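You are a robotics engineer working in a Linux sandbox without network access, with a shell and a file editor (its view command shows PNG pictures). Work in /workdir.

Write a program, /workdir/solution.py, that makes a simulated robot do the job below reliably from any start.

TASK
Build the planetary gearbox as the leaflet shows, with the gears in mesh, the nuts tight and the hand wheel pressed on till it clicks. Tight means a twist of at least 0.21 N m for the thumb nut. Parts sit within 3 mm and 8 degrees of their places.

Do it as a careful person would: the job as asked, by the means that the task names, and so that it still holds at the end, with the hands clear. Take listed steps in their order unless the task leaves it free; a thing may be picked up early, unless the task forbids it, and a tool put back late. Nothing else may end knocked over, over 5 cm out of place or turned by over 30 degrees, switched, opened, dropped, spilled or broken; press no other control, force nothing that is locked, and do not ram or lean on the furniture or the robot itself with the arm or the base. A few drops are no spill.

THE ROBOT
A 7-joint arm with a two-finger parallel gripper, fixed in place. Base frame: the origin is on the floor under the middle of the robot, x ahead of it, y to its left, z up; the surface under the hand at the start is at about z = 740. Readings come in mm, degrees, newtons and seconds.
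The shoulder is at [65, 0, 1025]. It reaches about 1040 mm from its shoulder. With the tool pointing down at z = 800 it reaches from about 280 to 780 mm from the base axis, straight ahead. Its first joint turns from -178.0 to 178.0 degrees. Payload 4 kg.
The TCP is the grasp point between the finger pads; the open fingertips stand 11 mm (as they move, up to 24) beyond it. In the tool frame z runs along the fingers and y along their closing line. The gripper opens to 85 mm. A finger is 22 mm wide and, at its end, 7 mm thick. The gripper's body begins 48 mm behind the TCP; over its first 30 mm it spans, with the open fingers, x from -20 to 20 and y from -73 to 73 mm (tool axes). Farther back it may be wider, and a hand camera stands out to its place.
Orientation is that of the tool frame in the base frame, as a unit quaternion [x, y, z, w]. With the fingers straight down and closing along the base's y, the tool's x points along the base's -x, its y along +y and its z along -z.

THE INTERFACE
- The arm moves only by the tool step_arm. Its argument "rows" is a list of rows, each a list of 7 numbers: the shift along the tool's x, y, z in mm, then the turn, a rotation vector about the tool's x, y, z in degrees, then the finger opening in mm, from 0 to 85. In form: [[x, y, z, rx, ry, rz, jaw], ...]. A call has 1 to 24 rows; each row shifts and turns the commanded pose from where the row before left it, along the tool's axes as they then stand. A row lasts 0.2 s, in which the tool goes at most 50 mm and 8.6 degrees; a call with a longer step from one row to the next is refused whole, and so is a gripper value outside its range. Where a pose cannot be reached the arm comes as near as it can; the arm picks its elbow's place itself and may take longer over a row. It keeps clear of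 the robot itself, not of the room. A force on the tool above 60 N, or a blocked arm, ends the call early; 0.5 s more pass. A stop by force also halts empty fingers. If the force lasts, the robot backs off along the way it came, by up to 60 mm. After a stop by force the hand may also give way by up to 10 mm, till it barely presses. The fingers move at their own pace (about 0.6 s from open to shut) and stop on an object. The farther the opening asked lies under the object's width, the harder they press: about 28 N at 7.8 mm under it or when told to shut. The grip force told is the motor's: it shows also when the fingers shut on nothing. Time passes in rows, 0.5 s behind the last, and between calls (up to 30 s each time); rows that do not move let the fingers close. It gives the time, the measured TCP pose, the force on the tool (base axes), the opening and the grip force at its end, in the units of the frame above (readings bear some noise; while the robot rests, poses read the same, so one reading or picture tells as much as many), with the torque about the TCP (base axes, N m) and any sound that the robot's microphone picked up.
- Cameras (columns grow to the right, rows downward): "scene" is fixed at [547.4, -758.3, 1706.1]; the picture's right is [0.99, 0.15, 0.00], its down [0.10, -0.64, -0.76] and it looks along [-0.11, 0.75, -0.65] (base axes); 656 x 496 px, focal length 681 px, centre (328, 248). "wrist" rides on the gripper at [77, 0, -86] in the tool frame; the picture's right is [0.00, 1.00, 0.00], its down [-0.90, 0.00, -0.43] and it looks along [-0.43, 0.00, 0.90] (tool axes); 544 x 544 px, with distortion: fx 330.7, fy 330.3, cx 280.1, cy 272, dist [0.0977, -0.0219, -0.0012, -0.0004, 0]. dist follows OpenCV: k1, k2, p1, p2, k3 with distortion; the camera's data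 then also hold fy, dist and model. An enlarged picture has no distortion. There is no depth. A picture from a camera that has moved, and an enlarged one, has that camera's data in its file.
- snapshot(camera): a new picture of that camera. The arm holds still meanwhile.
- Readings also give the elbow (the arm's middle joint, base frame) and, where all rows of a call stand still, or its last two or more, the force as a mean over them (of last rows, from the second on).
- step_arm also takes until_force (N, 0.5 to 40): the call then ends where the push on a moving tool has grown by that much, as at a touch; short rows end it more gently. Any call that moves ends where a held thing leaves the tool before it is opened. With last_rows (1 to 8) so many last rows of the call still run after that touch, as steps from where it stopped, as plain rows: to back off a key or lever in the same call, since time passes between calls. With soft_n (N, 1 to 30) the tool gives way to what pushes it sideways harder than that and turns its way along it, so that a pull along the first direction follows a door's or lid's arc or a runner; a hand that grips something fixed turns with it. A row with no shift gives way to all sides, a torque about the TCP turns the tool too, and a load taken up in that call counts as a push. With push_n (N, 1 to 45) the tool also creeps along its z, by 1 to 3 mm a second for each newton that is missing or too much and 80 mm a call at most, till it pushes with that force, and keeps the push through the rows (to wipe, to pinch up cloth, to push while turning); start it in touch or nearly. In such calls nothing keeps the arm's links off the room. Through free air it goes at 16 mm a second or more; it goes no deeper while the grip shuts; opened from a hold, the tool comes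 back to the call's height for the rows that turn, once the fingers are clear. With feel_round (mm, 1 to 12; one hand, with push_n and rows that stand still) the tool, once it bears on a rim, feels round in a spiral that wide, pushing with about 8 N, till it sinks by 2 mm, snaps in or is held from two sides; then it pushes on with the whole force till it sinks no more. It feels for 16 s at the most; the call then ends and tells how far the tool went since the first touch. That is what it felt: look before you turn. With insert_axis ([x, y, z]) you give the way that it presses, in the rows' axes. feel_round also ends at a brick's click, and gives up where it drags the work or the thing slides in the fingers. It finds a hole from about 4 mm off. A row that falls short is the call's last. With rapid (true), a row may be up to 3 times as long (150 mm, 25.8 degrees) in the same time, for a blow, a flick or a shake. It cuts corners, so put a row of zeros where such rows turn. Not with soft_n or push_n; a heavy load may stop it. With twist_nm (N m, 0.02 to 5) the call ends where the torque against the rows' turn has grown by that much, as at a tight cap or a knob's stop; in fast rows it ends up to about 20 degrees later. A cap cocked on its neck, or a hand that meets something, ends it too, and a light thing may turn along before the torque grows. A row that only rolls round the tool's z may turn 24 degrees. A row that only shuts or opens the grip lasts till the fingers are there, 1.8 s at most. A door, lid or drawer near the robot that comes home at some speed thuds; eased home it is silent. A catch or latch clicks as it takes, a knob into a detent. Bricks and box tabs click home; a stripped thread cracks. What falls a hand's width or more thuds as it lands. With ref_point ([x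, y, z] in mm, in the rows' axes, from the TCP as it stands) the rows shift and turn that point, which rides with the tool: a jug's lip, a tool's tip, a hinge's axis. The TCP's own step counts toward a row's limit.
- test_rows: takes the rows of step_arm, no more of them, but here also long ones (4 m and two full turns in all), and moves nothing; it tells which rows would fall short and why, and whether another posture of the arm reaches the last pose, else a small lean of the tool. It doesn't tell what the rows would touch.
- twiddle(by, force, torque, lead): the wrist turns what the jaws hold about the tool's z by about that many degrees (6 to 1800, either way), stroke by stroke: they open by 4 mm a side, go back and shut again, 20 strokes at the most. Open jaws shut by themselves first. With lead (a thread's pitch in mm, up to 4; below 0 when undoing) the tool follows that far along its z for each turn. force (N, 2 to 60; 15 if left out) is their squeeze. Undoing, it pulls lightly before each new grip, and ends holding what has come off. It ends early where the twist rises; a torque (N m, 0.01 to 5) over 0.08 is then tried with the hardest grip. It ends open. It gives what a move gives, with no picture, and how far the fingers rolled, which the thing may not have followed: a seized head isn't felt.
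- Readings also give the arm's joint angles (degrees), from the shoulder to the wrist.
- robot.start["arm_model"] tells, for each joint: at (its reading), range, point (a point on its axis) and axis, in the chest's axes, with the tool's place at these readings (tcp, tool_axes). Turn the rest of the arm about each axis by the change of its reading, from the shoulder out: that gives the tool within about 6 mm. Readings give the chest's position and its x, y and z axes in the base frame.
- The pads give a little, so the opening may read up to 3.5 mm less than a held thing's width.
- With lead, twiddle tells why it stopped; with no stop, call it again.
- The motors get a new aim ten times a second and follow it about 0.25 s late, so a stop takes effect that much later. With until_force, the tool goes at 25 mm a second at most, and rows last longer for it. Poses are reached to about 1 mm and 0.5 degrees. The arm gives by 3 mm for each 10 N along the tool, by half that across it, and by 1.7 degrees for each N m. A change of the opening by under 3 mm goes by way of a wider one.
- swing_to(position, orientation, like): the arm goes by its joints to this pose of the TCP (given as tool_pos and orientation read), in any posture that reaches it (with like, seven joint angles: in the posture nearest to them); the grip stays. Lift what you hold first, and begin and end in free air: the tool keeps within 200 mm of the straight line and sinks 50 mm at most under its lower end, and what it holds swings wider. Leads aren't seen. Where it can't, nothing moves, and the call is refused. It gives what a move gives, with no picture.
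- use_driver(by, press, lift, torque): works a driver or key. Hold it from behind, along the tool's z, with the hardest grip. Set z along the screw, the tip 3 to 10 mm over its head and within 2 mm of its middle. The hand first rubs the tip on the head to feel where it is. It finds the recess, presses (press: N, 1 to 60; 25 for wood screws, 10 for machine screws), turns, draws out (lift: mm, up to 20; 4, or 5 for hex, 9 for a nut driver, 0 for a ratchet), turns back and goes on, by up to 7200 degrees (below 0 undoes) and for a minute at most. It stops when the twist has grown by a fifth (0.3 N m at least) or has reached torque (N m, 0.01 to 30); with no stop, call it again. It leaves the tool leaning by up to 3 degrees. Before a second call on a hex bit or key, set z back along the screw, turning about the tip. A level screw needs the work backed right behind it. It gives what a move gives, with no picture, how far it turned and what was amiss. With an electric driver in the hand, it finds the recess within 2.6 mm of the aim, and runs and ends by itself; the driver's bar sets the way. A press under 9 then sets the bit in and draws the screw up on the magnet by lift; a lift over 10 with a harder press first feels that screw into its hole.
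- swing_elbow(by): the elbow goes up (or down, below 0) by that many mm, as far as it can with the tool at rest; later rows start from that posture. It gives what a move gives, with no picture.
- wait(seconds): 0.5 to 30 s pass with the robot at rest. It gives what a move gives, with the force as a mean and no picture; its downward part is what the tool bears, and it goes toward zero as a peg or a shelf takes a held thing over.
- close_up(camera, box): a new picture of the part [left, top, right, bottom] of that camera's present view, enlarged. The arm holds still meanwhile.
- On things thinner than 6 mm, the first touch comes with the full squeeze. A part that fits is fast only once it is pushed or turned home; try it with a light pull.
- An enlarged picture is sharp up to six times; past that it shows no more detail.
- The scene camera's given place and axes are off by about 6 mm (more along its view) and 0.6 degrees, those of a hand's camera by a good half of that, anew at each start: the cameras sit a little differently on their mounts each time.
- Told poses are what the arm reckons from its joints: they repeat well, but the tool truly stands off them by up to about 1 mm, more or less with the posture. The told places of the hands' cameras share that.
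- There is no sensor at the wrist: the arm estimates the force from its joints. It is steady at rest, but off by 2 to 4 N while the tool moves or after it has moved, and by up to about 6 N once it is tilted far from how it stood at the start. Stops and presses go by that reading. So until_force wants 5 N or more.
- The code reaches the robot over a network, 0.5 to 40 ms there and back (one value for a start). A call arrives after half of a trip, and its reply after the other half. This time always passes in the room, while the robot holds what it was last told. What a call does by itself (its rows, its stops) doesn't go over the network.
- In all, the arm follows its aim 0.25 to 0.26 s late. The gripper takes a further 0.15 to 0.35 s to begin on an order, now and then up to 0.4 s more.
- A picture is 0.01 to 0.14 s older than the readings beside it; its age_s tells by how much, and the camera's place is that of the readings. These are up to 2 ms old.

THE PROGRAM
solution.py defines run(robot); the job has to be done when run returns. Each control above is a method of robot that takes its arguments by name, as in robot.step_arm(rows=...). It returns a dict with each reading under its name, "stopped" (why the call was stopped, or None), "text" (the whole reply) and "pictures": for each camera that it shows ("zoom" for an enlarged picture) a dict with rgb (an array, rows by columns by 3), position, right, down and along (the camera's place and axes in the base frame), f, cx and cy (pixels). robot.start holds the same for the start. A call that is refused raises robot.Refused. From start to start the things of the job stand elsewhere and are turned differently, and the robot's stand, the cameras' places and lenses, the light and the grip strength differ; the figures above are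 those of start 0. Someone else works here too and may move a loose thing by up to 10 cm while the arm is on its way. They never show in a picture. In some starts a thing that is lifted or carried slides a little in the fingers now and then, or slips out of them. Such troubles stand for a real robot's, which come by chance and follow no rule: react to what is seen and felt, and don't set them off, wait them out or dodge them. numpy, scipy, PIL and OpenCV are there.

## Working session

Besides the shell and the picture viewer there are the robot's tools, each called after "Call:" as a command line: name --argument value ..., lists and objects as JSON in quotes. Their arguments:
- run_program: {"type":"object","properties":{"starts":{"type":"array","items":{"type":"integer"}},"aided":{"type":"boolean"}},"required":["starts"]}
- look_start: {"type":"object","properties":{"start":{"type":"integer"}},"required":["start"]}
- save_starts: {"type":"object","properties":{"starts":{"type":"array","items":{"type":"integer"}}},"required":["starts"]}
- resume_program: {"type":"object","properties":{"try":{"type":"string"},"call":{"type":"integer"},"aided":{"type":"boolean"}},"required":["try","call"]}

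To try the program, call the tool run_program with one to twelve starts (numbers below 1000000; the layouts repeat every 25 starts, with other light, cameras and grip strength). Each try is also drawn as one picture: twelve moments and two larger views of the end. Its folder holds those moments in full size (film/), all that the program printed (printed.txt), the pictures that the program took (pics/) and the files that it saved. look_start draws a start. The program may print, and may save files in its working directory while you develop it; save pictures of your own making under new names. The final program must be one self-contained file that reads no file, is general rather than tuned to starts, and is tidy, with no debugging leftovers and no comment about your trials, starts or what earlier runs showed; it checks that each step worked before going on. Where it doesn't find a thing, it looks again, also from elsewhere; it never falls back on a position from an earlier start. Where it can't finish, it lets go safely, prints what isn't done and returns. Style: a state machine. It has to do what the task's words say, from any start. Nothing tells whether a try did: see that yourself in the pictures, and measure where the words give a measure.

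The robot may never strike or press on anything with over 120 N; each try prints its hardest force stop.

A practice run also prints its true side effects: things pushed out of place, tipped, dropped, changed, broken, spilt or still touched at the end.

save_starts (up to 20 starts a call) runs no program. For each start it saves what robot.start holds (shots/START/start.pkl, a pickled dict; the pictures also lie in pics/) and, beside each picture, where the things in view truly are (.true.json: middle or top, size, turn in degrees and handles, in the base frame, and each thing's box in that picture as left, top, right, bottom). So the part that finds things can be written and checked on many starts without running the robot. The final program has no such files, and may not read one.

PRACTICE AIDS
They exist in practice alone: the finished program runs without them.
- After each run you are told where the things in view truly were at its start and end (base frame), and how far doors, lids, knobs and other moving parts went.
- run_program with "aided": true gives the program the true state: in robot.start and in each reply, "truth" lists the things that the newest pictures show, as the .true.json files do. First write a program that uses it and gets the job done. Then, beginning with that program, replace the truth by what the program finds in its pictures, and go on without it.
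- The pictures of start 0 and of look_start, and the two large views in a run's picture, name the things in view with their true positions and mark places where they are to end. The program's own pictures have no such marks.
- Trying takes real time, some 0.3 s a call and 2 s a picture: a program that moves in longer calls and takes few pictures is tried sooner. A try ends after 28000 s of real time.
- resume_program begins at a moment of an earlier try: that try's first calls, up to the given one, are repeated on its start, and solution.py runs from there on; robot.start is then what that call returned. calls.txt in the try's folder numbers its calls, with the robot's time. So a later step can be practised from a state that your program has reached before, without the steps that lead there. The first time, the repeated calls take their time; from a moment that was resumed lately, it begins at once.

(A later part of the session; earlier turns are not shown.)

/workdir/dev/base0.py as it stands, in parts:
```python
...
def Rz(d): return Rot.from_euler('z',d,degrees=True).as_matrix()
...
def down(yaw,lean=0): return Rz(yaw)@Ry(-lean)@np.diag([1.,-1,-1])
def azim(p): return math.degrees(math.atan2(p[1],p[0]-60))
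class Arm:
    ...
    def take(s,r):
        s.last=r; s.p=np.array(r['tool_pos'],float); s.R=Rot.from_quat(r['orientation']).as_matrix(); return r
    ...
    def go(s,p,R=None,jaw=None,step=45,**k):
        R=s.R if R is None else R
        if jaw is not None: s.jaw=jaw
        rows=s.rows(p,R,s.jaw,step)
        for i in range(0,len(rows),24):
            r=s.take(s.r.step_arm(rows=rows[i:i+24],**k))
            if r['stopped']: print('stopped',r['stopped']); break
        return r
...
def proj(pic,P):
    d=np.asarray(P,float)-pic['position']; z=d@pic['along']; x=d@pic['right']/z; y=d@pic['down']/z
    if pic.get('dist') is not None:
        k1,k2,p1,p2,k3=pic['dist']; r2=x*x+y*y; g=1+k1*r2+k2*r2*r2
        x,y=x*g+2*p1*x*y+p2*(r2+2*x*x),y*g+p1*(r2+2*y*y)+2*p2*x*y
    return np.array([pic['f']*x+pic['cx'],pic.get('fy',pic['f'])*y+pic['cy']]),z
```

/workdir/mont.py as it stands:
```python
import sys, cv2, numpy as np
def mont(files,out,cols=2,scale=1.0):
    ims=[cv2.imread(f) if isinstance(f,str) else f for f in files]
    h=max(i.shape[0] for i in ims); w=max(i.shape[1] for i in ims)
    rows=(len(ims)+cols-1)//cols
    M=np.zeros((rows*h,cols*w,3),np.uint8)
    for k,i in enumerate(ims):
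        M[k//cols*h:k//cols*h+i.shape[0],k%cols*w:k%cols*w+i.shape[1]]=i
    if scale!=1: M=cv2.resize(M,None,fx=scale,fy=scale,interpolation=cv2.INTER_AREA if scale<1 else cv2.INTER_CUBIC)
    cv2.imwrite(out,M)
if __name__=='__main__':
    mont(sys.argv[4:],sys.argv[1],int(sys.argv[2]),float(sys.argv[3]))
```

```bash
cd /workdir; ls runs/003_start0/pics/*.png | xargs -n1 basename | tr '\n' ' '; f=($(ls runs/003_start0/pics/*zoom.png)); python3 mont.py tmp/a.png 3 1 ${f[@]:0:6};  python3 mont.py tmp/b.png 3 0.85 ${f[@]:6:9}; head -30 runs/003_start0/printed.txt
```

```text
000_scene.png 000_wrist.png 003_wrist.png 004_zoom.png 009_wrist.png 010_zoom.png 015_wrist.png 016_zoom.png 023_wrist.png 024_zoom.png 029_wrist.png 030_zoom.png 039_wrist.png 040_zoom.png 047_wrist.png 048_zoom.png 053_wrist.png 054_zoom.png 059_wrist.png 060_zoom.png 067_wrist.png 068_zoom.png 073_wrist.png 074_zoom.png 079_wrist.png 080_zoom.png 085_wrist.png 086_zoom.png 091_wrist.png 092_zoom.png 097_wrist.png 098_zoom.png clock: 7.8
tool_pos: [327.0, 398.4, 880.0]
orientation: [0.86, 0.459, 0.195, -0.106]
wrist_force: [-3.6, 2.4, -0.3]
torque: [-0.37, -0.61, -0.35]
width: 85.3
finger_force: 0.1
joint angles: [35.3, 25.4, -27.0, 120.7, 48.9, 15.5, -46.5]
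elbow: [208.0, 98.0, 1405.8]
chest position: [0.1, 0.0, 1024.8]
chest axes: [[1.0, 0.0, 0.0], [0.0, 1.0, 0.0], [0.0, 0.0, 1.0]] dict_keys(['stopped', 'text', 'clock', 'tool_pos', 'orientation', 'wrist_force', 'torque', 'width', 'finger_force', 'joint angles', 'elbow', 'chest position', 'chest axes', 'truth', 'pictures'])
plate 0 [ 0.17  0.49 -0.26] [35.3, 25.4, -27.0, 120.7, 48.9, 15.5, -46.5] []
clock: 7.8
tool_pos: [327.0, 398.4, 880.0]
orientation: [0.86, 0.459, 0.195, -0.106]
wrist_force: [-3.6, 2.4, -0.3]
torque: [-0.37, -0.61, -0.35]
width: 85.3
finger_force: 0.1
joint angles: [35.3, 25.4, -27.0, 120.7, 48.9, 15.5, -46.5]
elbow: [208.0, 98.0, 1405.8]
chest position: [0.1, 0.0, 1024.8]
chest axes: [[1.0, 0.0, 0.0], [0.0, 1.0, 0.0], [0.0, 0.0, 1.0]]
taken dict_keys(['stopped', 'text', 'taken', 'truth', 'pictures'])
1.68 times; it has an f, cx and cy of its own {'position': array([344.6, 425.2, 990.8]), 'right': array([ 0.8311, -0.5561, -0.0029]), 'down': array([-0.5561, -0.8311,  0.    ]), 'along': array([-0.0024,  0.0016, -1.    ]), 'f': 555.0, 'cx': 270.3, 'cy': 272.2, 'age_s': 0.043}
plate 1 [ 0.42 -0.22 -0.03] [86.5, 10.2, 14.2, 137.9, 64.2, 14.4, 87.8] []
clock: 17.3
tool_pos: [241.9, 334.3, 904.1]
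orientation: [-0.342, 0.904, 0.088, 0.242]
wrist_force: [-1.5, 1.9, -1.2]
```

View /workdir/tmp/a.png

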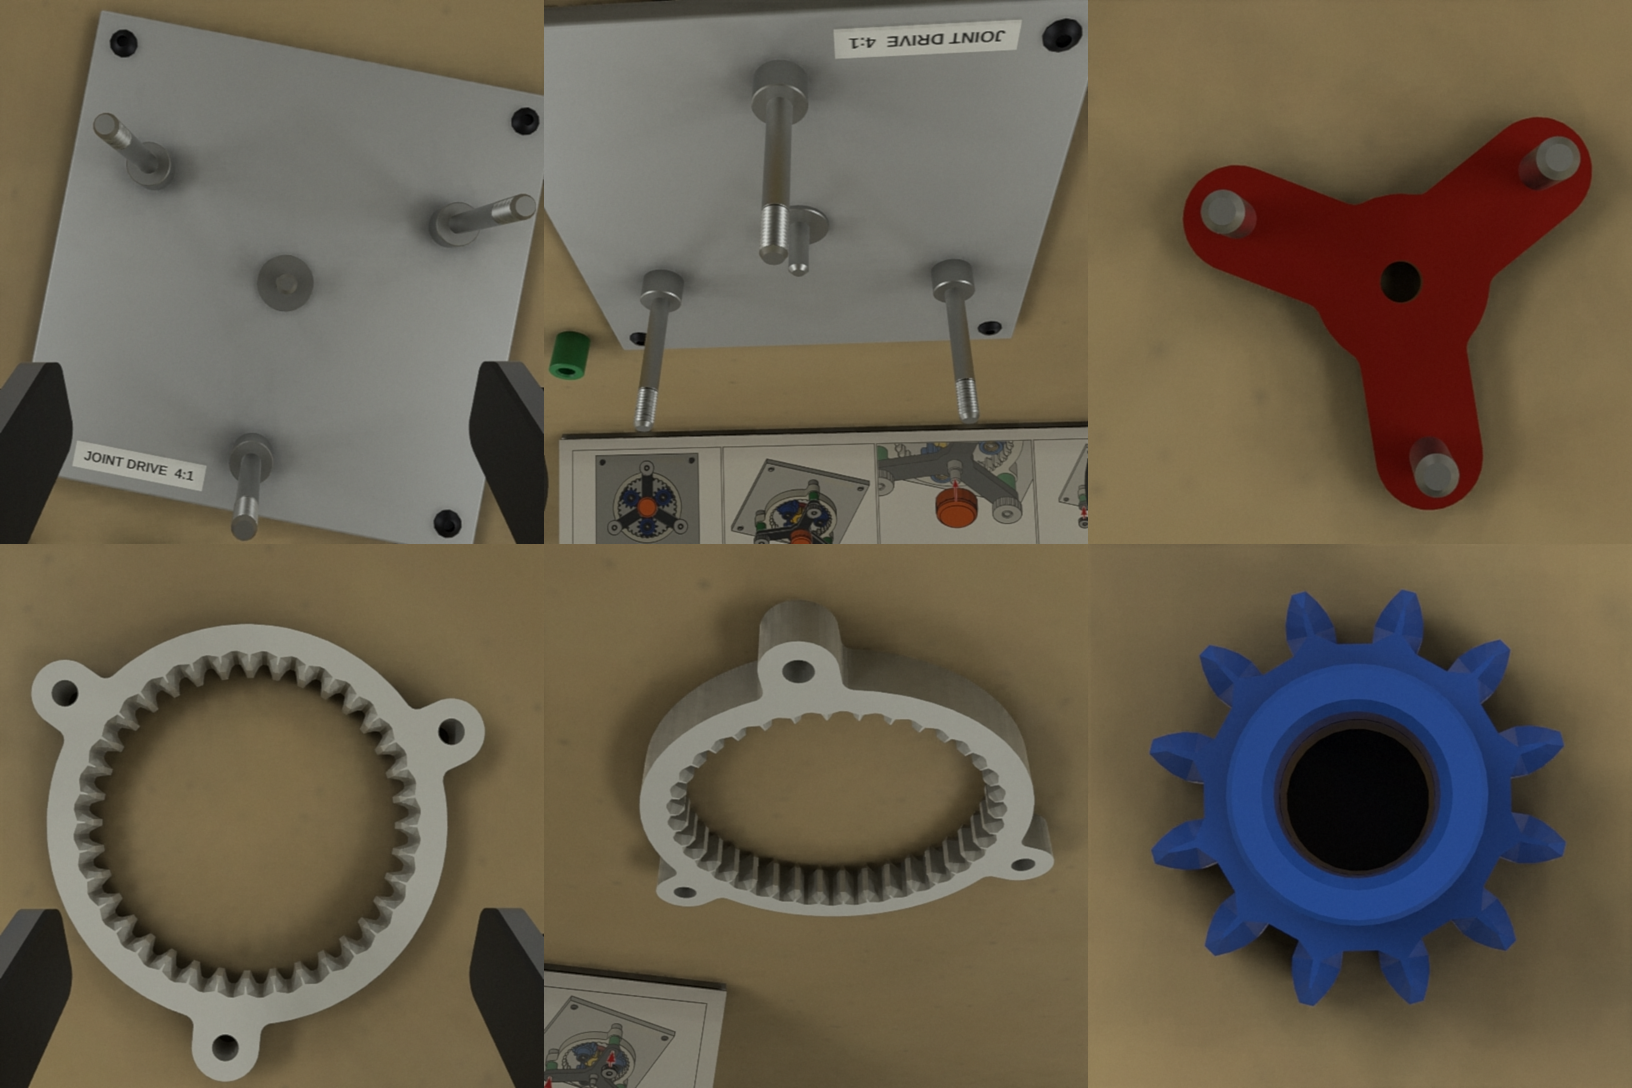

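View /workdir/tmp/b.png

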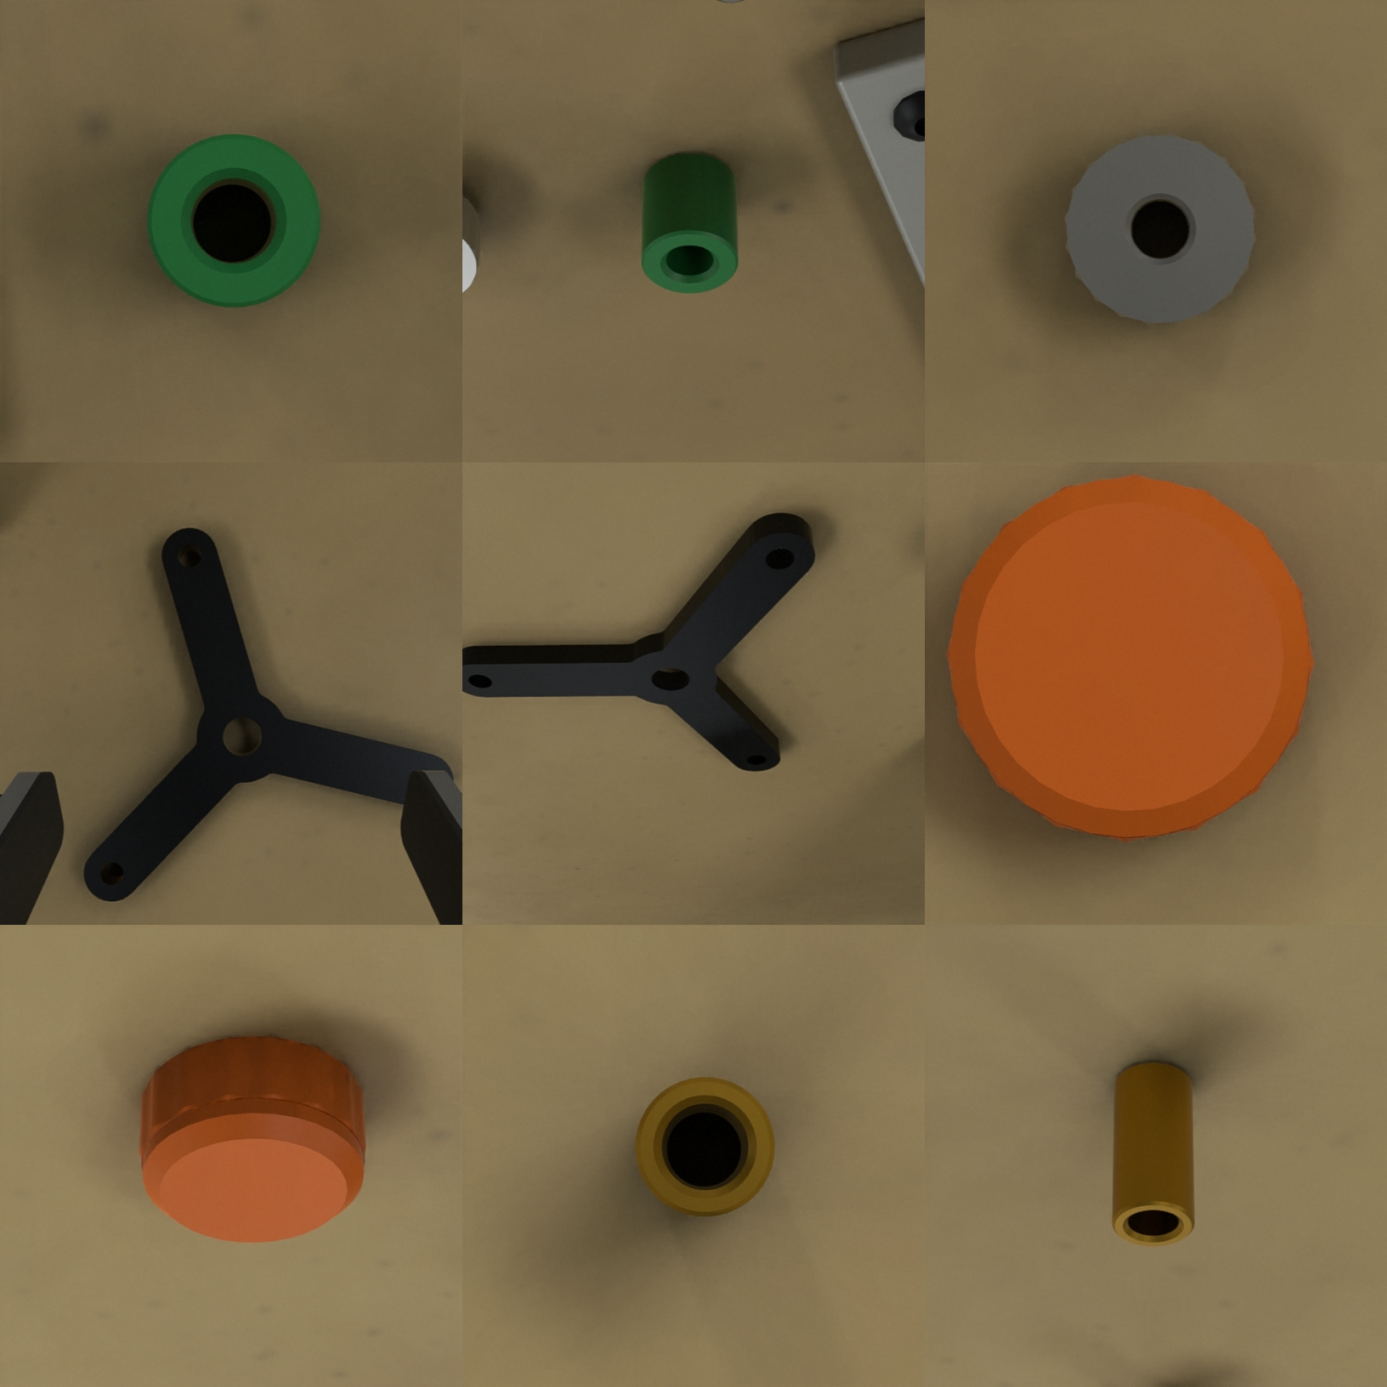

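```bash
cd /workdir; cat > dev/e2.py <<'EOF'
LOG=[]
def shot(A,tag,box=None,cam='wrist'):
    if box is None: pic=A.r.snapshot(camera=cam)['pictures'][cam]
    else: pic=A.r.close_up(camera=cam,box=[int(v) for v in box])['pictures']['zoom']
    LOG.append(dict(tag=tag,pic=pic,p=A.p,R=A.R,q=A.last['joint angles'],w=A.last['width']))
    return pic
def zoomat(A,tag,pic,c,sz,cam='wrist'):
    uv,z=proj(pic,c); h=max(45,0.5*sz*pic['f']/z)
    return shot(A,tag,[uv[0]-h,uv[1]-h,uv[0]+h,uv[1]+h],cam)
def run(robot):
    A=Arm(robot); t0=time.time()
    c=np.array([347,419,750.]); az=azim(c)
    A.go([347,419,1000],down(az+100))
    A.go([347,419,900],down(az))
    for k in range(4):
        r=A.take(robot.step_arm(rows=[[0,0,0,0,0,0,85]])); print('zero',r['tool_pos'],r['orientation'],r['wrist_force'],r['joint angles'],r['clock'])
    for k in range(3):
        r=A.take(robot.step_arm(rows=[[0.2,0,0,0,0,0,85]])); print('0.2',r['tool_pos'],r['orientation'],r['wrist_force'],r['clock'])
    for k in range(3):
        r=A.go([347,419,900],down(az)); print('go',r['tool_pos'],r['orientation'],r['wrist_force'],r['clock'])
    for y in (-150,-90,-30,30,90,150):
        if y==-150: A.go([347,419,900],down(az-75))
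        r=A.go([347,419,900],down(az+y)); print(y,r['tool_pos'],r['joint angles'],r['wrist_force'])
        pic=shot(A,'plate_full'); zoomat(A,'plate',pic,c+[0,0,20],260)
    A.go([347,419,900],down(az+60))
    sc=shot(A,'scene',cam='scene'); zoomat(A,'gripper',sc,A.p+[0,0,80],280,'scene')
    A.go([347,419,900],down(az-40))
    zoomat(A,'gripper',sc,A.p+[0,0,80],280,'scene')
    # fingers
    A.go([450,30,900],down(0))
    for j in (85,60,40,26,14,0):
        A.jaw=j; r=A.take(robot.step_arm(rows=[[0,0,0,0,0,0,j]]*2)); print(j,r['width'],r['finger_force'],r['clock'])
        pic=shot(A,'finger_full'); 
        h=max(90,j*1.5+70); shot(A,'finger',[280-h,345-h,280+h,345+h])
    A.jaw=85
    # parts, tool vertical
    for n,c,sz in [('bush',[531,-20,755],50),('wheel',[564,104,749],70),('nut',[417,221,747],50),('spacer',[389,268,750],50),('carrier',[272,249,759],130),('planet',[163,399,755],70),('ring',[218,629,748],200),('sun',[-80,690,773],90),('bridge',[625,336,744],220)]:
        c=np.array(c,float); a=azim(c); z=890 if sz>150 else 850
        A.go(A.p*[1,1,0]+[0,0,900])
        if n=='bridge': A.go([347,419,950],down(55))
        for y,off in ((0,77),(0,0),(80,0),(-80,0),(-80,-60)):
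            if n=='bridge' and y==80: y=-150
            R=down(a+y); p=c*[1,1,0]+[0,0,z]-R[:,0]*off
            if off==77: A.go(p*[1,1,0]+[0,0,900],R)
            if n=='bridge' and off<0: continue
            if n=='ring' and off<0: continue
            if n in('spacer','carrier','nut'): p[2]=860
            r=A.go(p,R)
            pic=dict(position=A.p+A.R@[77,0,-86],right=A.R[:,1],down=A.R@[-.903,0,-.43],along=A.R@[-.43,0,.903],f=330.7,cx=280,cy=272)
            zoomat(A,n,pic,c,sz)
    A.go(A.p+[0,0,100]); A.go([347,419,1000],down(az)); A.go([347,419,1000],down(az+80)); r=A.go([420,500,1000],down(az+165,-15))
    pic=shot(A,'leaflet')
    for b in ([130,200,290,360],[270,200,430,360],[130,340,290,500],[270,340,430,500]): shot(A,'leaflet',b)
    pickle.dump(LOG,open('log.pkl','wb'))
    print(time.time()-t0)
EOF
cat dev/base0.py dev/e2.py > solution.py
```

```text
(no output)
```

Call:
run_program --starts '[0]' --aided true

```text
start 0: the program crashed; ended at 108 s after 107 calls; force stops 0; side effects: none; picture: runs/004_start0/film.png
truly, at the start (base frame, mm): planet carrier middle [272.0, 249.0, 759.0], turned 28.0 degrees; ring gear middle [218.0, 629.0, 748.0], turned 100.0 degrees; sun gear middle [-80.0, 690.0, 773.0], turned 26.0 degrees; bearing bridge middle [625.0, 336.0, 744.0], turned 137.0 degrees; planet gear middle [102.0, 446.0, 755.0], turned -49.0 degrees; planet bush middle [531.0, -20.0, 755.0], turned -143.0 degrees; spacer middle [389.0, 268.0, 750.0], turned 162.0 degrees; planet gear middle [163.0, 399.0, 755.0], turned 108.0 degrees; planet bush middle [593.0, 170.0, 755.0], turned 98.0 degrees; spacer middle [230.0, 344.0, 750.0], turned 84.0 degrees; planet gear middle [110.0, 783.0, 755.0], turned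 -163.0 degrees; planet bush middle [653.0, -55.0, 755.0], turned -126.0 degrees; spacer middle [511.0, 399.0, 750.0], turned 176.0 degrees; thumb nut middle [368.0, 167.0, 747.0], turned -41.0 degrees; thumb nut middle [714.0, 125.0, 747.0], turned 35.0 degrees; thumb nut middle [417.0, 221.0, 747.0], turned -63.0 degrees
truly, at the end (base frame, mm): planet carrier middle [272.0, 249.0, 759.0], turned 28.0 degrees; ring gear middle [218.0, 629.0, 748.0], turned 100.0 degrees; sun gear middle [-80.0, 690.0, 773.0], turned 26.0 degrees; bearing bridge middle [625.0, 336.0, 744.0], turned 137.0 degrees; planet bush middle [531.0, -20.0, 755.0], turned -143.0 degrees; spacer middle [389.0, 268.0, 750.0], turned 162.0 degrees; planet bush middle [593.0, 170.0, 755.0], turned 98.0 degrees; spacer middle [230.0, 344.0, 750.0], turned 84.0 degrees; planet gear middle [110.0, 783.0, 755.0], turned -163.0 degrees; planet bush middle [653.0, -55.0, 755.0], turned -126.0 degrees; spacer middle [511.0, 399.0, 750.0], turned 176.0 degrees; thumb nut middle [368.0, 167.0, 747.0], turned -41.0 degrees; thumb nut middle [714.0, 125.0, 747.0], turned 35.0 degrees; thumb nut middle [417.0, 221.0, 747.0], turned -63.0 degrees; hand wheel middle [564.0, 104.0, 749.0], turned -24.0 degrees
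zero [347.5, 418.9, 900.2] [0.885, 0.466, 0.004, 0.004] [-1.1, 2.8, -1.1] [76.1, 37.0, 33.6, 87.7, -21.5, 61.7, 18.0] 5.7
zero [347.5, 418.9, 900.3] [0.885, 0.466, 0.004, 0.004] [-1.8, 3.1, -1.4] [76.1, 37.0, 33.6, 87.7, -21.5, 61.7, 18.0] 6.4
zero [347.6, 418.9, 900.2] [0.885, 0.466, 0.004, 0.004] [-1.8, 3.6, -1.2] [76.1, 37.0, 33.6, 87.7, -21.5, 61.7, 18.0] 7.1
zero [347.5, 418.9, 900.2] [0.885, 0.466, 0.004, 0.004] [-2.6, 3.4, -1.1] [76.1, 37.0, 33.6, 87.7, -21.5, 61.7, 18.0] 7.9
0.2 [347.5, 418.9, 900.2] [0.885, 0.466, 0.004, 0.004] [-2.6, 3.4, -0.8] 8.6
0.2 [347.5, 418.9, 900.2] [0.885, 0.466, 0.004, 0.004] [-2.7, 3.3, -0.9] 9.4
0.2 [347.6, 418.9, 900.2] [0.885, 0.466, 0.004, 0.004] [-3.0, 3.4, -0.3] 10.1
go [346.9, 419.3, 899.9] [0.885, 0.466, 0.002, -0.002] [-2.4, -0.4, 1.0] 10.8
go [347.7, 419.8, 900.1] [0.885, 0.466, -0.003, 0.001] [-3.4, 1.1, 0.1] 11.6
go [346.7, 418.1, 900.0] [0.885, 0.466, -0.002, -0.001] [-2.4, 2.9, 0.5] 12.3
-150 [346.2, 419.9, 899.7] [91.8, 49.5, 68.6, 87.9, -47.0, 75.4, -112.1] [-1.4, 2.2, -1.5]
-90 [347.6, 418.4, 899.4] [86.5, 43.6, 55.5, 87.7, -37.6, 69.1, -58.6] [-2.5, 1.9, 1.0]
-30 [346.7, 419.3, 900.7] [79.1, 38.3, 39.9, 87.8, -26.7, 63.4, -7.9] [-2.7, 1.0, -1.1]
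30 [348.1, 418.8, 899.6] [71.2, 35.9, 25.7, 87.2, -16.7, 60.7, 44.0] [-1.6, 2.0, -1.2]
90 [345.9, 419.5, 900.2] [61.5, 34.5, 9.5, 86.8, -6.1, 59.2, 95.2] [-1.1, 1.7, 0.1]
150 [347.6, 418.6, 900.2] [51.2, 34.8, -6.7, 86.3, 4.4, 59.1, 146.8] [-2.2, 0.9, -1.3]
85 85.3 0.0 39.7
60 59.8 0.0 41.2
40 40.1 0.1 42.8
26 25.8 0.1 44.5
14 13.9 0.1 45.9
0 0.0 21.0 47.3
Traceback (most recent call last):
  File "solution.py", line 87, in run
    zoomat(A,n,pic,c,sz)
    ~~~~~~^^^^^^^^^^^^^^
  File "solution.py", line 46, in zoomat
    return shot(A,tag,[uv[0]-h,uv[1]-h,uv[0]+h,uv[1]+h],cam)
  File "solution.py", line 41, in shot
    else: pic=A.r.close_up(camera=cam,box=[int(v) for v in box])['pictures']['zoom']
              ~~~~~~~~~~~~^^^^^^^^^^^^^^^^^^^^^^^^^^^^^^^^^^^^^^
Refused: -13 is not a number from 0 to 544
```

```bash
cd /workdir; ls runs/*; ls
```

```text
runs/002_start0:
calls.txt
film
film.png
pics
printed.txt
solution.py

runs/003_start0:
calls.txt
film
film.png
pics
printed.txt
solution.py

runs/004_start0:
calls.txt
film
film.png
pics
printed.txt
solution.py
dev
mont.py
pics
runs
shots
solution.py
start0
t.py
tmp
```

```bash
cd /workdir; python3 - <<'EOF'
s=open('dev/e2.py').read()
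s=s.replace("    return shot(A,tag,[uv[0]-h","    uv=np.clip(uv,h,(544 if cam=='wrist' else 496)-h)\n    return shot(A,tag,[uv[0]-h")
s=s.replace("h=max(45,0.5*sz*pic['f']/z)","h=min(270,max(45,0.5*sz*pic['f']/z))")
a=s.index("    for k in range(4):"); b=s.index("    for y in (-150")
s=s[:a]+'''    p0=A.p.copy(); R0=A.R.copy(); cum=np.zeros(6)
    def st(row,n=1,**k):
        r=A.take(robot.step_arm(rows=[list(row)+[85]]*n,**k)); cum[:]+=np.array(row)*n
        print('cmd',np.round(cum,2),'got',np.round(R0.T@(A.p-p0),2),np.round(Rot.from_matrix(R0.T@A.R).as_rotvec(degrees=True),2),r['wrist_force'],r['clock'],k)
    for k in range(8): st([0.3,0,0,0,0,0])
    for k in range(8): st([-0.3,0,0,0,0,0])
    for k in range(5): st([0,0.6,0,0,0,0])
    for k in range(3): st([0,-1,0,0,0,0])
    for k in range(3): st([10,0,0,0,0,0]); st([-10,0,0,0,0,0])
    for k in range(2): st([0,0,-20,0,0,0]); st([0,0,20,0,0,0])
    for k in range(5): st([0,0,2,0,0,0])
    for k in range(2): st([0,0,2,0,0,0],3,until_force=6)
    for k in range(4): st([0,0,0,0.2,0,0])
    for k in range(4): st([0,0,0,0,0,0.3])
'''+s[b:]
open('dev/e2.py','w').write(s)
EOF
cat dev/base0.py dev/e2.py > solution.py
```

```text
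(no output)
```

Call:
run_program --starts '[0]'

```text
start 0: the program ran to its end; ended at 214 s after 208 calls; force stops 0; side effects: none; picture: runs/005_start0/film.png
truly, at the start (base frame, mm): planet carrier middle [272.0, 249.0, 759.0], turned 28.0 degrees; ring gear middle [218.0, 629.0, 748.0], turned 100.0 degrees; sun gear middle [-80.0, 690.0, 773.0], turned 26.0 degrees; bearing bridge middle [625.0, 336.0, 744.0], turned 137.0 degrees; planet gear middle [102.0, 446.0, 755.0], turned -49.0 degrees; planet bush middle [531.0, -20.0, 755.0], turned -143.0 degrees; spacer middle [389.0, 268.0, 750.0], turned 162.0 degrees; planet gear middle [163.0, 399.0, 755.0], turned 108.0 degrees; planet bush middle [593.0, 170.0, 755.0], turned 98.0 degrees; spacer middle [230.0, 344.0, 750.0], turned 84.0 degrees; planet gear middle [110.0, 783.0, 755.0], turned -163.0 degrees; planet bush middle [653.0, -55.0, 755.0], turned -126.0 degrees; spacer middle [511.0, 399.0, 750.0], turned 176.0 degrees; thumb nut middle [368.0, 167.0, 747.0], turned -41.0 degrees; thumb nut middle [714.0, 125.0, 747.0], turned 35.0 degrees; thumb nut middle [417.0, 221.0, 747.0], turned -63.0 degrees
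truly, at the end (base frame, mm): planet carrier middle [272.0, 249.0, 759.0], turned 28.0 degrees; ring gear middle [218.0, 629.0, 748.0], turned 100.0 degrees; sun gear middle [-80.0, 690.0, 773.0], turned 26.0 degrees; bearing bridge middle [625.0, 336.0, 744.0], turned 137.0 degrees; planet gear middle [102.0, 446.0, 755.0], turned -49.0 degrees; planet bush middle [531.0, -20.0, 755.0], turned -143.0 degrees; spacer middle [389.0, 268.0, 750.0], turned 162.0 degrees; planet gear middle [163.0, 399.0, 755.0], turned 108.0 degrees; planet bush middle [593.0, 170.0, 755.0], turned 98.0 degrees; spacer middle [230.0, 344.0, 750.0], turned 84.0 degrees; planet gear middle [110.0, 783.0, 755.0], turned -163.0 degrees; planet bush middle [653.0, -55.0, 755.0], turned -126.0 degrees; spacer middle [511.0, 399.0, 750.0], turned 176.0 degrees; thumb nut middle [368.0, 167.0, 747.0], turned -41.0 degrees; thumb nut middle [714.0, 125.0, 747.0], turned 35.0 degrees; thumb nut middle [417.0, 221.0, 747.0], turned -63.0 degrees
0.1] 28.1 {}
cmd [0. 0. 0. 0. 0. 0.] got [ 0.5   0.03 -1.  ] [-0.05  0.1  -0.26] [-2.7, 1.7, -2.3] 28.8 {}
cmd [  0.   0. -20.   0.   0.   0.] got [  0.05  -0.75 -20.7 ] [ 0.05  0.16 -0.26] [-1.5, 1.3, -1.1] 29.5 {}
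cmd [0. 0. 0. 0. 0. 0.] got [-0.14 -0.38 -0.5 ] [ 0.    0.   -0.26] [-2.1, 1.0, -0.9] 30.3 {}
cmd [0. 0. 2. 0. 0. 0.] got [-0.51 -0.39  1.6 ] [-0.05  0.1  -0.26] [-2.1, 0.7, 0.1] 31.0 {}
cmd [0. 0. 4. 0. 0. 0.] got [-0.29 -0.43  3.7 ] [-0.05  0.1  -0.26] [-2.1, 1.8, 0.5] 31.8 {}
cmd [0. 0. 6. 0. 0. 0.] got [-0.24 -0.36  5.9 ] [-0.05  0.1  -0.26] [-2.5, 3.2, -0.4] 32.5 {}
cmd [0. 0. 8. 0. 0. 0.] got [ 0.12 -0.37  7.  ] [-0.05  0.1  -0.26] [-1.3, 0.9, 0.4] 33.2 {}
cmd [ 0.  0. 10.  0.  0.  0.] got [-0.1  -0.36  9.7 ] [-0.05  0.1  -0.26] [-2.2, 2.9, -0.6] 34.0 {}
cmd [ 0.  0. 16.  0.  0.  0.] got [-0.14 -0.25 15.3 ] [-0.05  0.1  -0.26] [-0.9, 1.6, -1.3] 35.1 {'until_force': 6}
cmd [ 0.  0. 22.  0.  0.  0.] got [ 0.32 -0.12 21.4 ] [ 0.05  0.16 -0.26] [-1.2, 1.1, 0.6] 36.3 {'until_force': 6}
cmd [ 0.   0.  22.   0.2  0.   0. ] got [ 0.35 -0.26 21.4 ] [-0.05  0.1  -0.26] [-1.0, 0.8, 0.3] 37.0 {}
cmd [ 0.   0.  22.   0.4  0.   0. ] got [ 0.35 -0.26 21.3 ] [-0.05  0.1  -0.26] [-1.1, 0.7, 0.3] 37.8 {}
cmd [ 0.   0.  22.   0.6  0.   0. ] got [ 0.41 -0.18 21.3 ] [ 0.72  0.12 -0.26] [-1.1, 1.1, -0.1] 38.5 {}
cmd [ 0.   0.  22.   0.8  0.   0. ] got [ 0.46 -0.09 21.2 ] [ 0.72  0.12 -0.26] [-1.1, 0.8, -0.3] 39.2 {}
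cmd [ 0.   0.  22.   0.8  0.   0.3] got [ 0.46 -0.09 21.2 ] [0.72 0.12 0.26] [-2.4, 1.3, -0.1] 40.0 {}
cmd [ 0.   0.  22.   0.8  0.   0.6] got [ 0.38 -0.04 21.2 ] [0.61 0.06 0.26] [-1.8, 1.2, 0.1] 40.7 {}
cmd [ 0.   0.  22.   0.8  0.   0.9] got [-1.00e-02 -2.50e-01  2.12e+01] [0.66 0.22 0.67] [-1.6, 1.1, 0.7] 41.5 {}
cmd [ 0.   0.  22.   0.8  0.   1.2] got [ 0.07 -0.31 21.3 ] [0.71 0.11 1.18] [-2.2, 0.8, 0.7] 42.2 {}
-150 [346.6, 419.1, 900.7] [92.0, 49.9, 69.6, 88.0, -47.7, 76.0, -111.3] [0.2, 1.9, -1.9]
-90 [347.0, 418.8, 899.3] [86.9, 43.5, 55.5, 87.8, -37.2, 68.8, -59.4] [-0.7, 0.8, -1.6]
-30 [346.9, 419.0, 900.5] [79.8, 38.8, 41.0, 87.5, -27.1, 64.1, -7.3] [-2.3, 1.6, -0.4]
30 [347.0, 419.5, 899.1] [70.6, 35.8, 24.8, 87.2, -16.3, 60.6, 43.7] [-1.1, 1.7, 0.7]
90 [347.2, 418.5, 900.3] [61.2, 34.5, 9.5, 86.7, -6.4, 59.4, 95.8] [-1.7, 1.7, 0.6]
150 [347.3, 418.7, 900.5] [51.5, 34.7, -6.2, 86.5, 4.0, 58.9, 146.8] [-2.1, 1.1, -1.4]
85 85.3 0.1 68.2
60 59.8 0.0 69.7
40 40.1 0.0 71.3
26 25.8 0.0 72.9
14 13.9 0.1 74.4
0 0.0 21.3 75.8
86.74077343940735
```

```bash
cd /workdir; ls runs/005*; grep cmd runs/005*/printed.txt | head -32
```

```text
calls.txt
film
film.png
log.pkl
pics
printed.txt
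solution.py
cmd [0.3 0.  0.  0.  0.  0. ] got [ 0.22 -0.03 -0.3 ] [-0.05  0.1  -0.26] [-1.3, 3.3, -1.0] 5.7 {}
cmd [0.6 0.  0.  0.  0.  0. ] got [ 0.22 -0.03 -0.4 ] [-0.05  0.1  -0.26] [-1.9, 3.5, -1.0] 6.4 {}
cmd [0.9 0.  0.  0.  0.  0. ] got [ 0.82 -0.57 -0.4 ] [-0.05  0.1  -0.26] [-2.2, 2.1, -1.0] 7.2 {}
cmd [1.2 0.  0.  0.  0.  0. ] got [ 0.8  -0.43 -0.3 ] [-0.05  0.1  -0.26] [-2.7, 2.2, -0.9] 7.9 {}
cmd [1.5 0.  0.  0.  0.  0. ] got [ 1.47  0.2  -0.4 ] [-0.05  0.1  -0.26] [-2.8, 1.3, -0.2] 8.6 {}
cmd [1.8 0.  0.  0.  0.  0. ] got [ 1.27 -0.27 -0.6 ] [-0.05  0.1  -0.26] [-3.1, 1.4, -0.2] 9.4 {}
cmd [2.1 0.  0.  0.  0.  0. ] got [ 1.95  0.36 -0.89] [ 0.05  0.16 -0.26] [-2.6, 2.0, -0.2] 10.1 {}
cmd [2.4 0.  0.  0.  0.  0. ] got [ 2.88 -0.4  -0.7 ] [-0.05  0.1  -0.26] [-2.6, 0.3, 0.8] 10.9 {}
cmd [2.1 0.  0.  0.  0.  0. ] got [ 2.8  -0.34 -0.6 ] [-0.05  0.1  -0.26] [-2.9, -0.1, 0.6] 11.6 {}
cmd [1.8 0.  0.  0.  0.  0. ] got [ 1.88 -0.44 -1.  ] [-0.    0.26 -0.26] [-1.7, 2.0, 0.4] 12.3 {}
cmd [1.5 0.  0.  0.  0.  0. ] got [ 1.85 -0.3  -0.5 ] [-0.05  0.1  -0.26] [-1.5, 2.6, -0.3] 13.1 {}
cmd [1.2 0.  0.  0.  0.  0. ] got [ 1.85 -0.3  -0.6 ] [-0.05  0.1  -0.26] [-1.6, 2.6, -0.6] 13.8 {}
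cmd [0.9 0.  0.  0.  0.  0. ] got [ 0.19 -0.25 -0.5 ] [ 0.05  0.16 -0.26] [-0.2, 3.2, -0.2] 14.6 {}
cmd [0.6 0.  0.  0.  0.  0. ] got [ 0.39 -0.14 -0.5 ] [-0.05  0.1  -0.26] [-0.7, 3.0, 0.2] 15.3 {}
cmd [0.3 0.  0.  0.  0.  0. ] got [ 0.39 -0.14 -0.5 ] [-0.05  0.1  -0.26] [-0.8, 2.1, 0.1] 16.1 {}
cmd [-0.  0.  0.  0.  0.  0.] got [ 0.39 -0.14 -0.5 ] [-0.05  0.1  -0.26] [-0.6, 2.0, 0.3] 16.8 {}
cmd [-0.   0.6  0.   0.   0.   0. ] got [-0.49  0.34 -0.3 ] [-0.05  0.1  -0.26] [-0.7, 0.9, -0.2] 17.6 {}
cmd [-0.   1.2  0.   0.   0.   0. ] got [ 0.55  1.33 -0.79] [-0.05  0.1  -0.26] [-0.9, 0.1, -0.5] 18.3 {}
cmd [-0.   1.8  0.   0.   0.   0. ] got [ 0.41  1.3  -0.49] [-0.05  0.1  -0.26] [-0.7, 0.7, -0.3] 19.0 {}
cmd [-0.   2.4  0.   0.   0.   0. ] got [-0.39  1.73 -0.59] [-0.05  0.1  -0.26] [-1.5, 1.0, 0.8] 19.8 {}
cmd [-0.  3.  0.  0.  0.  0.] got [ 0.21  2.77 -0.78] [ 0.05  0.16 -0.26] [-1.0, 1.1, 0.0] 20.5 {}
cmd [-0.  2.  0.  0.  0.  0.] got [-0.61  1.76 -0.59] [-0.15  0.05 -0.26] [-2.4, 0.7, 0.1] 21.3 {}
cmd [-0.  1.  0.  0.  0.  0.] got [ 0.49  0.88 -0.79] [-0.15  0.05 -0.26] [-3.0, 0.9, -0.5] 22.0 {}
cmd [-0.  0.  0.  0.  0.  0.] got [ 0.3  -0.45 -0.6 ] [-0.15  0.05 -0.26] [-1.2, 2.0, -1.1] 22.8 {}
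cmd [10.  0.  0.  0.  0.  0.] got [10.37 -0.1  -0.68] [-0.15  0.05 -0.26] [-2.2, 2.1, 0.0] 23.5 {}
cmd [0. 0. 0. 0. 0. 0.] got [-0.15 -0.74 -0.7 ] [-0.05  0.1  -0.26] [-0.9, 1.2, -1.0] 24.2 {}
cmd [10.  0.  0.  0.  0.  0.] got [ 9.96 -0.17 -0.88] [-0.05  0.1  -0.26] [-0.2, 2.1, -2.4] 25.0 {}
cmd [0. 0. 0. 0. 0. 0.] got [-0.73 -0.71 -0.81] [ 0.05  0.16 -0.26] [-1.7, 2.3, -0.3] 25.7 {}
cmd [10.  0.  0.  0.  0.  0.] got [ 9.9  -0.26 -0.08] [-0.05  0.1  -0.26] [-1.3, 1.0, 0.2] 26.5 {}
cmd [0. 0. 0. 0. 0. 0.] got [-0.2  -0.47 -0.4 ] [-0.05  0.1  -0.26] [-1.3, 1.6, -0.9] 27.3 {}
cmd [  0.   0. -20.   0.   0.   0.] got [ -0.47  -0.27 -21.1 ] [-0.11  0.2  -0.26] [-2.1, 2.0, -0.1] 28.1 {}
cmd [0. 0. 0. 0. 0. 0.] got [ 0.5   0.03 -1.  ] [-0.05  0.1  -0.26] [-2.7, 1.7, -2.3] 28.8 {}
```

```bash
cd /workdir; cp runs/005_start0/log.pkl dev/geo0.pkl; python3 - <<'EOF'
import pickle,cv2
from mont import mont
L=pickle.load(open('dev/geo0.pkl','rb'))
g=lambda t:[l['pic']['rgb'][...,::-1].copy() for l in L if l['tag']==t]
mont([g('gripper')[0][:,56:600],g('gripper')[1][:,56:600],g('finger_full')[0],g('finger_full')[3],g('finger')[3],g('sun')[0],g('sun')[1],g('sun')[4]],'tmp/a.png',4,0.72)
mont([i[::-1,::-1] for i in g('leaflet')[:0:-1]],'tmp/b.png',2,1)
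EOF
```

```text
(no output)
```

View /workdir/tmp/a.png

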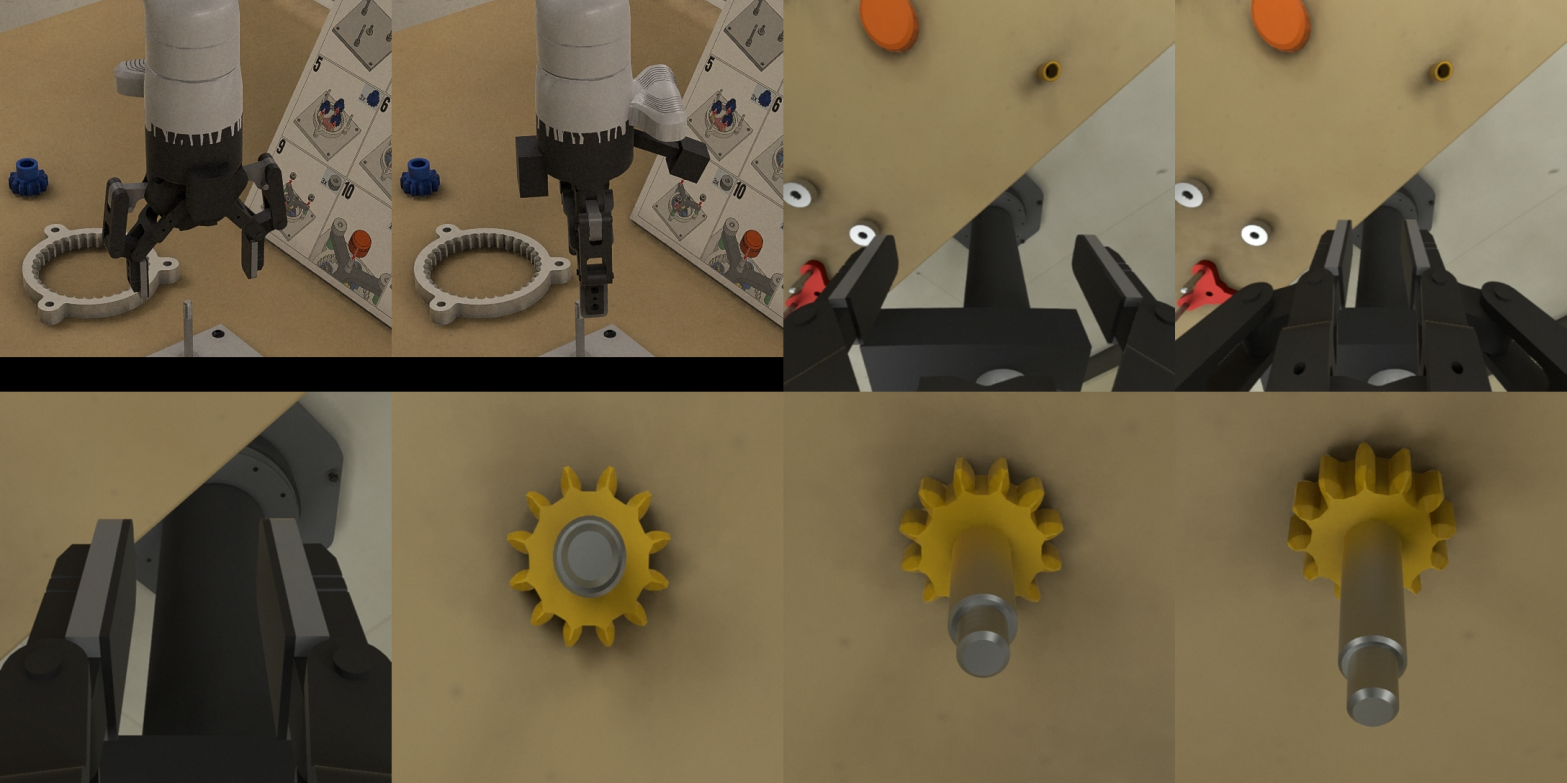

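View /workdir/tmp/b.png

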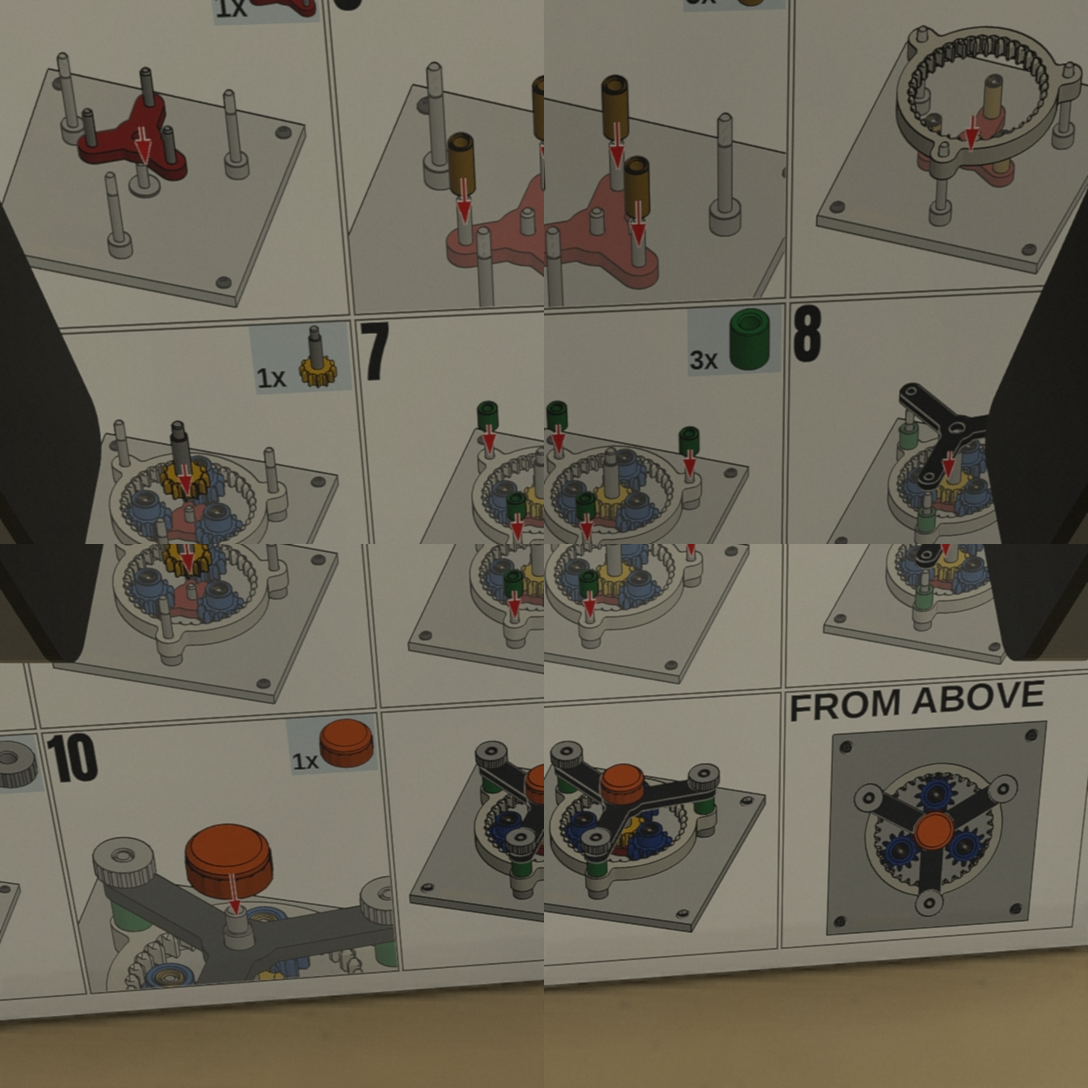

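```bash
cd /workdir; cat > dev/m1.py <<'EOF'
import pickle,cv2,numpy as np,sys
sys.path.insert(0,'.'); sys.path.insert(0,'dev')
from base0 import *
from mont import mont
from scipy.optimize import least_squares
L=pickle.load(open('dev/geo0.pkl','rb'))
def cam(pic,d):
    C=np.c_[pic['right'],pic['down'],pic['along']]
    q=dict(pic); q['position']=pic['position']+C@d[:3]; C=C@Rot.from_rotvec(d[3:6],degrees=True).as_matrix()
    q['right'],q['down'],q['along']=C.T; return q
def hit(pic,uv,z):
    d=pic['along']+pic['right']*(uv[0]-pic['cx'])/pic['f']+pic['down']*(uv[1]-pic['cy'])/pic['f']
    return pic['position']+d*(z-pic['position'][2])/d[2]
def ortho(pic,c,yaw,z,half,res):
    g=np.arange(-half,half+1e-6,1/res); X,Y=np.meshgrid(g,-g)
    P=np.stack([X,Y,0*X],-1)@Rz(yaw).T+[c[0],c[1],z]
    uv,_=proj(pic,P)
    return cv2.remap(pic['rgb'][...,::-1].copy(),(uv[0]-.5).astype('f4'),(uv[1]-.5).astype('f4'),cv2.INTER_CUBIC)
obs=[];pts=[]
for l in L:
    if l['tag']!='plate': continue
    pic=l['pic']; g=pic['rgb'].mean(2)
    n,lab,st,ce=cv2.connectedComponentsWithStats((g<65).astype('u1'))
    for i in range(1,n):
        if 150<st[i,4]<1500 and st[i,4]>0.6*st[i,2]*st[i,3] and st[i,0]>0 and st[i,1]>0 and st[i,0]+st[i,2]<544 and st[i,1]+st[i,3]<544:
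            P=hit(pic,ce[i]+.5,751); r=np.hypot(*(P[:2]-[347,419]))
            if 105<r<135:
                k=[j for j,q in enumerate(pts) if np.linalg.norm(q-P)<20]
                if not k: pts.append(P); k=[len(pts)-1]
                obs.append((pic,k[0],ce[i]+.5))
def res(x):
    out=[proj(cam(p,x[:6]),x[6+3*k:9+3*k])[0]-uv for p,k,uv in obs]
    return np.r_[np.ravel(out),(x[8::3].mean()-751.5)*10]
s=least_squares(res,np.r_[np.zeros(6),np.ravel(pts)],loss='soft_l1')
D=s.x[:6]; S=s.x[6:].reshape(-1,3); c=S.mean(0); yaw=np.mean([(np.degrees(np.arctan2(*(q-c)[1::-1]))-45)%90 for q in S])
if __name__=='__main__':
    print(len(obs),D.round(2),S.round(2),np.std(s.fun),c,yaw); print(((S-c)@Rz(yaw)).round(2))
    P=[l['pic'] for l in L if l['tag']=='plate']
    mont([ortho(cam(P[i],D),c,yaw,750,125,3) for i in (0,2)],'tmp/a.png',2)
EOF
python3 dev/m1.py
```

```text
18 [ 27.45  12.6  -43.19   0.06  -7.75  16.8 ] [[204.53 463.64 751.39]
 [485.48 370.47 751.51]
 [391.81 557.59 751.32]
 [298.57 276.69 751.79]] 0.2892386052965638 [345.09618943 417.09830297 751.50000321] 26.64588539574028
[[-1.0477e+02  1.0464e+02 -1.1000e-01]
 [ 1.0456e+02 -1.0463e+02  1.0000e-02]
 [ 1.0476e+02  1.0462e+02 -1.8000e-01]
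 [-1.0455e+02 -1.0463e+02  2.9000e-01]]
```

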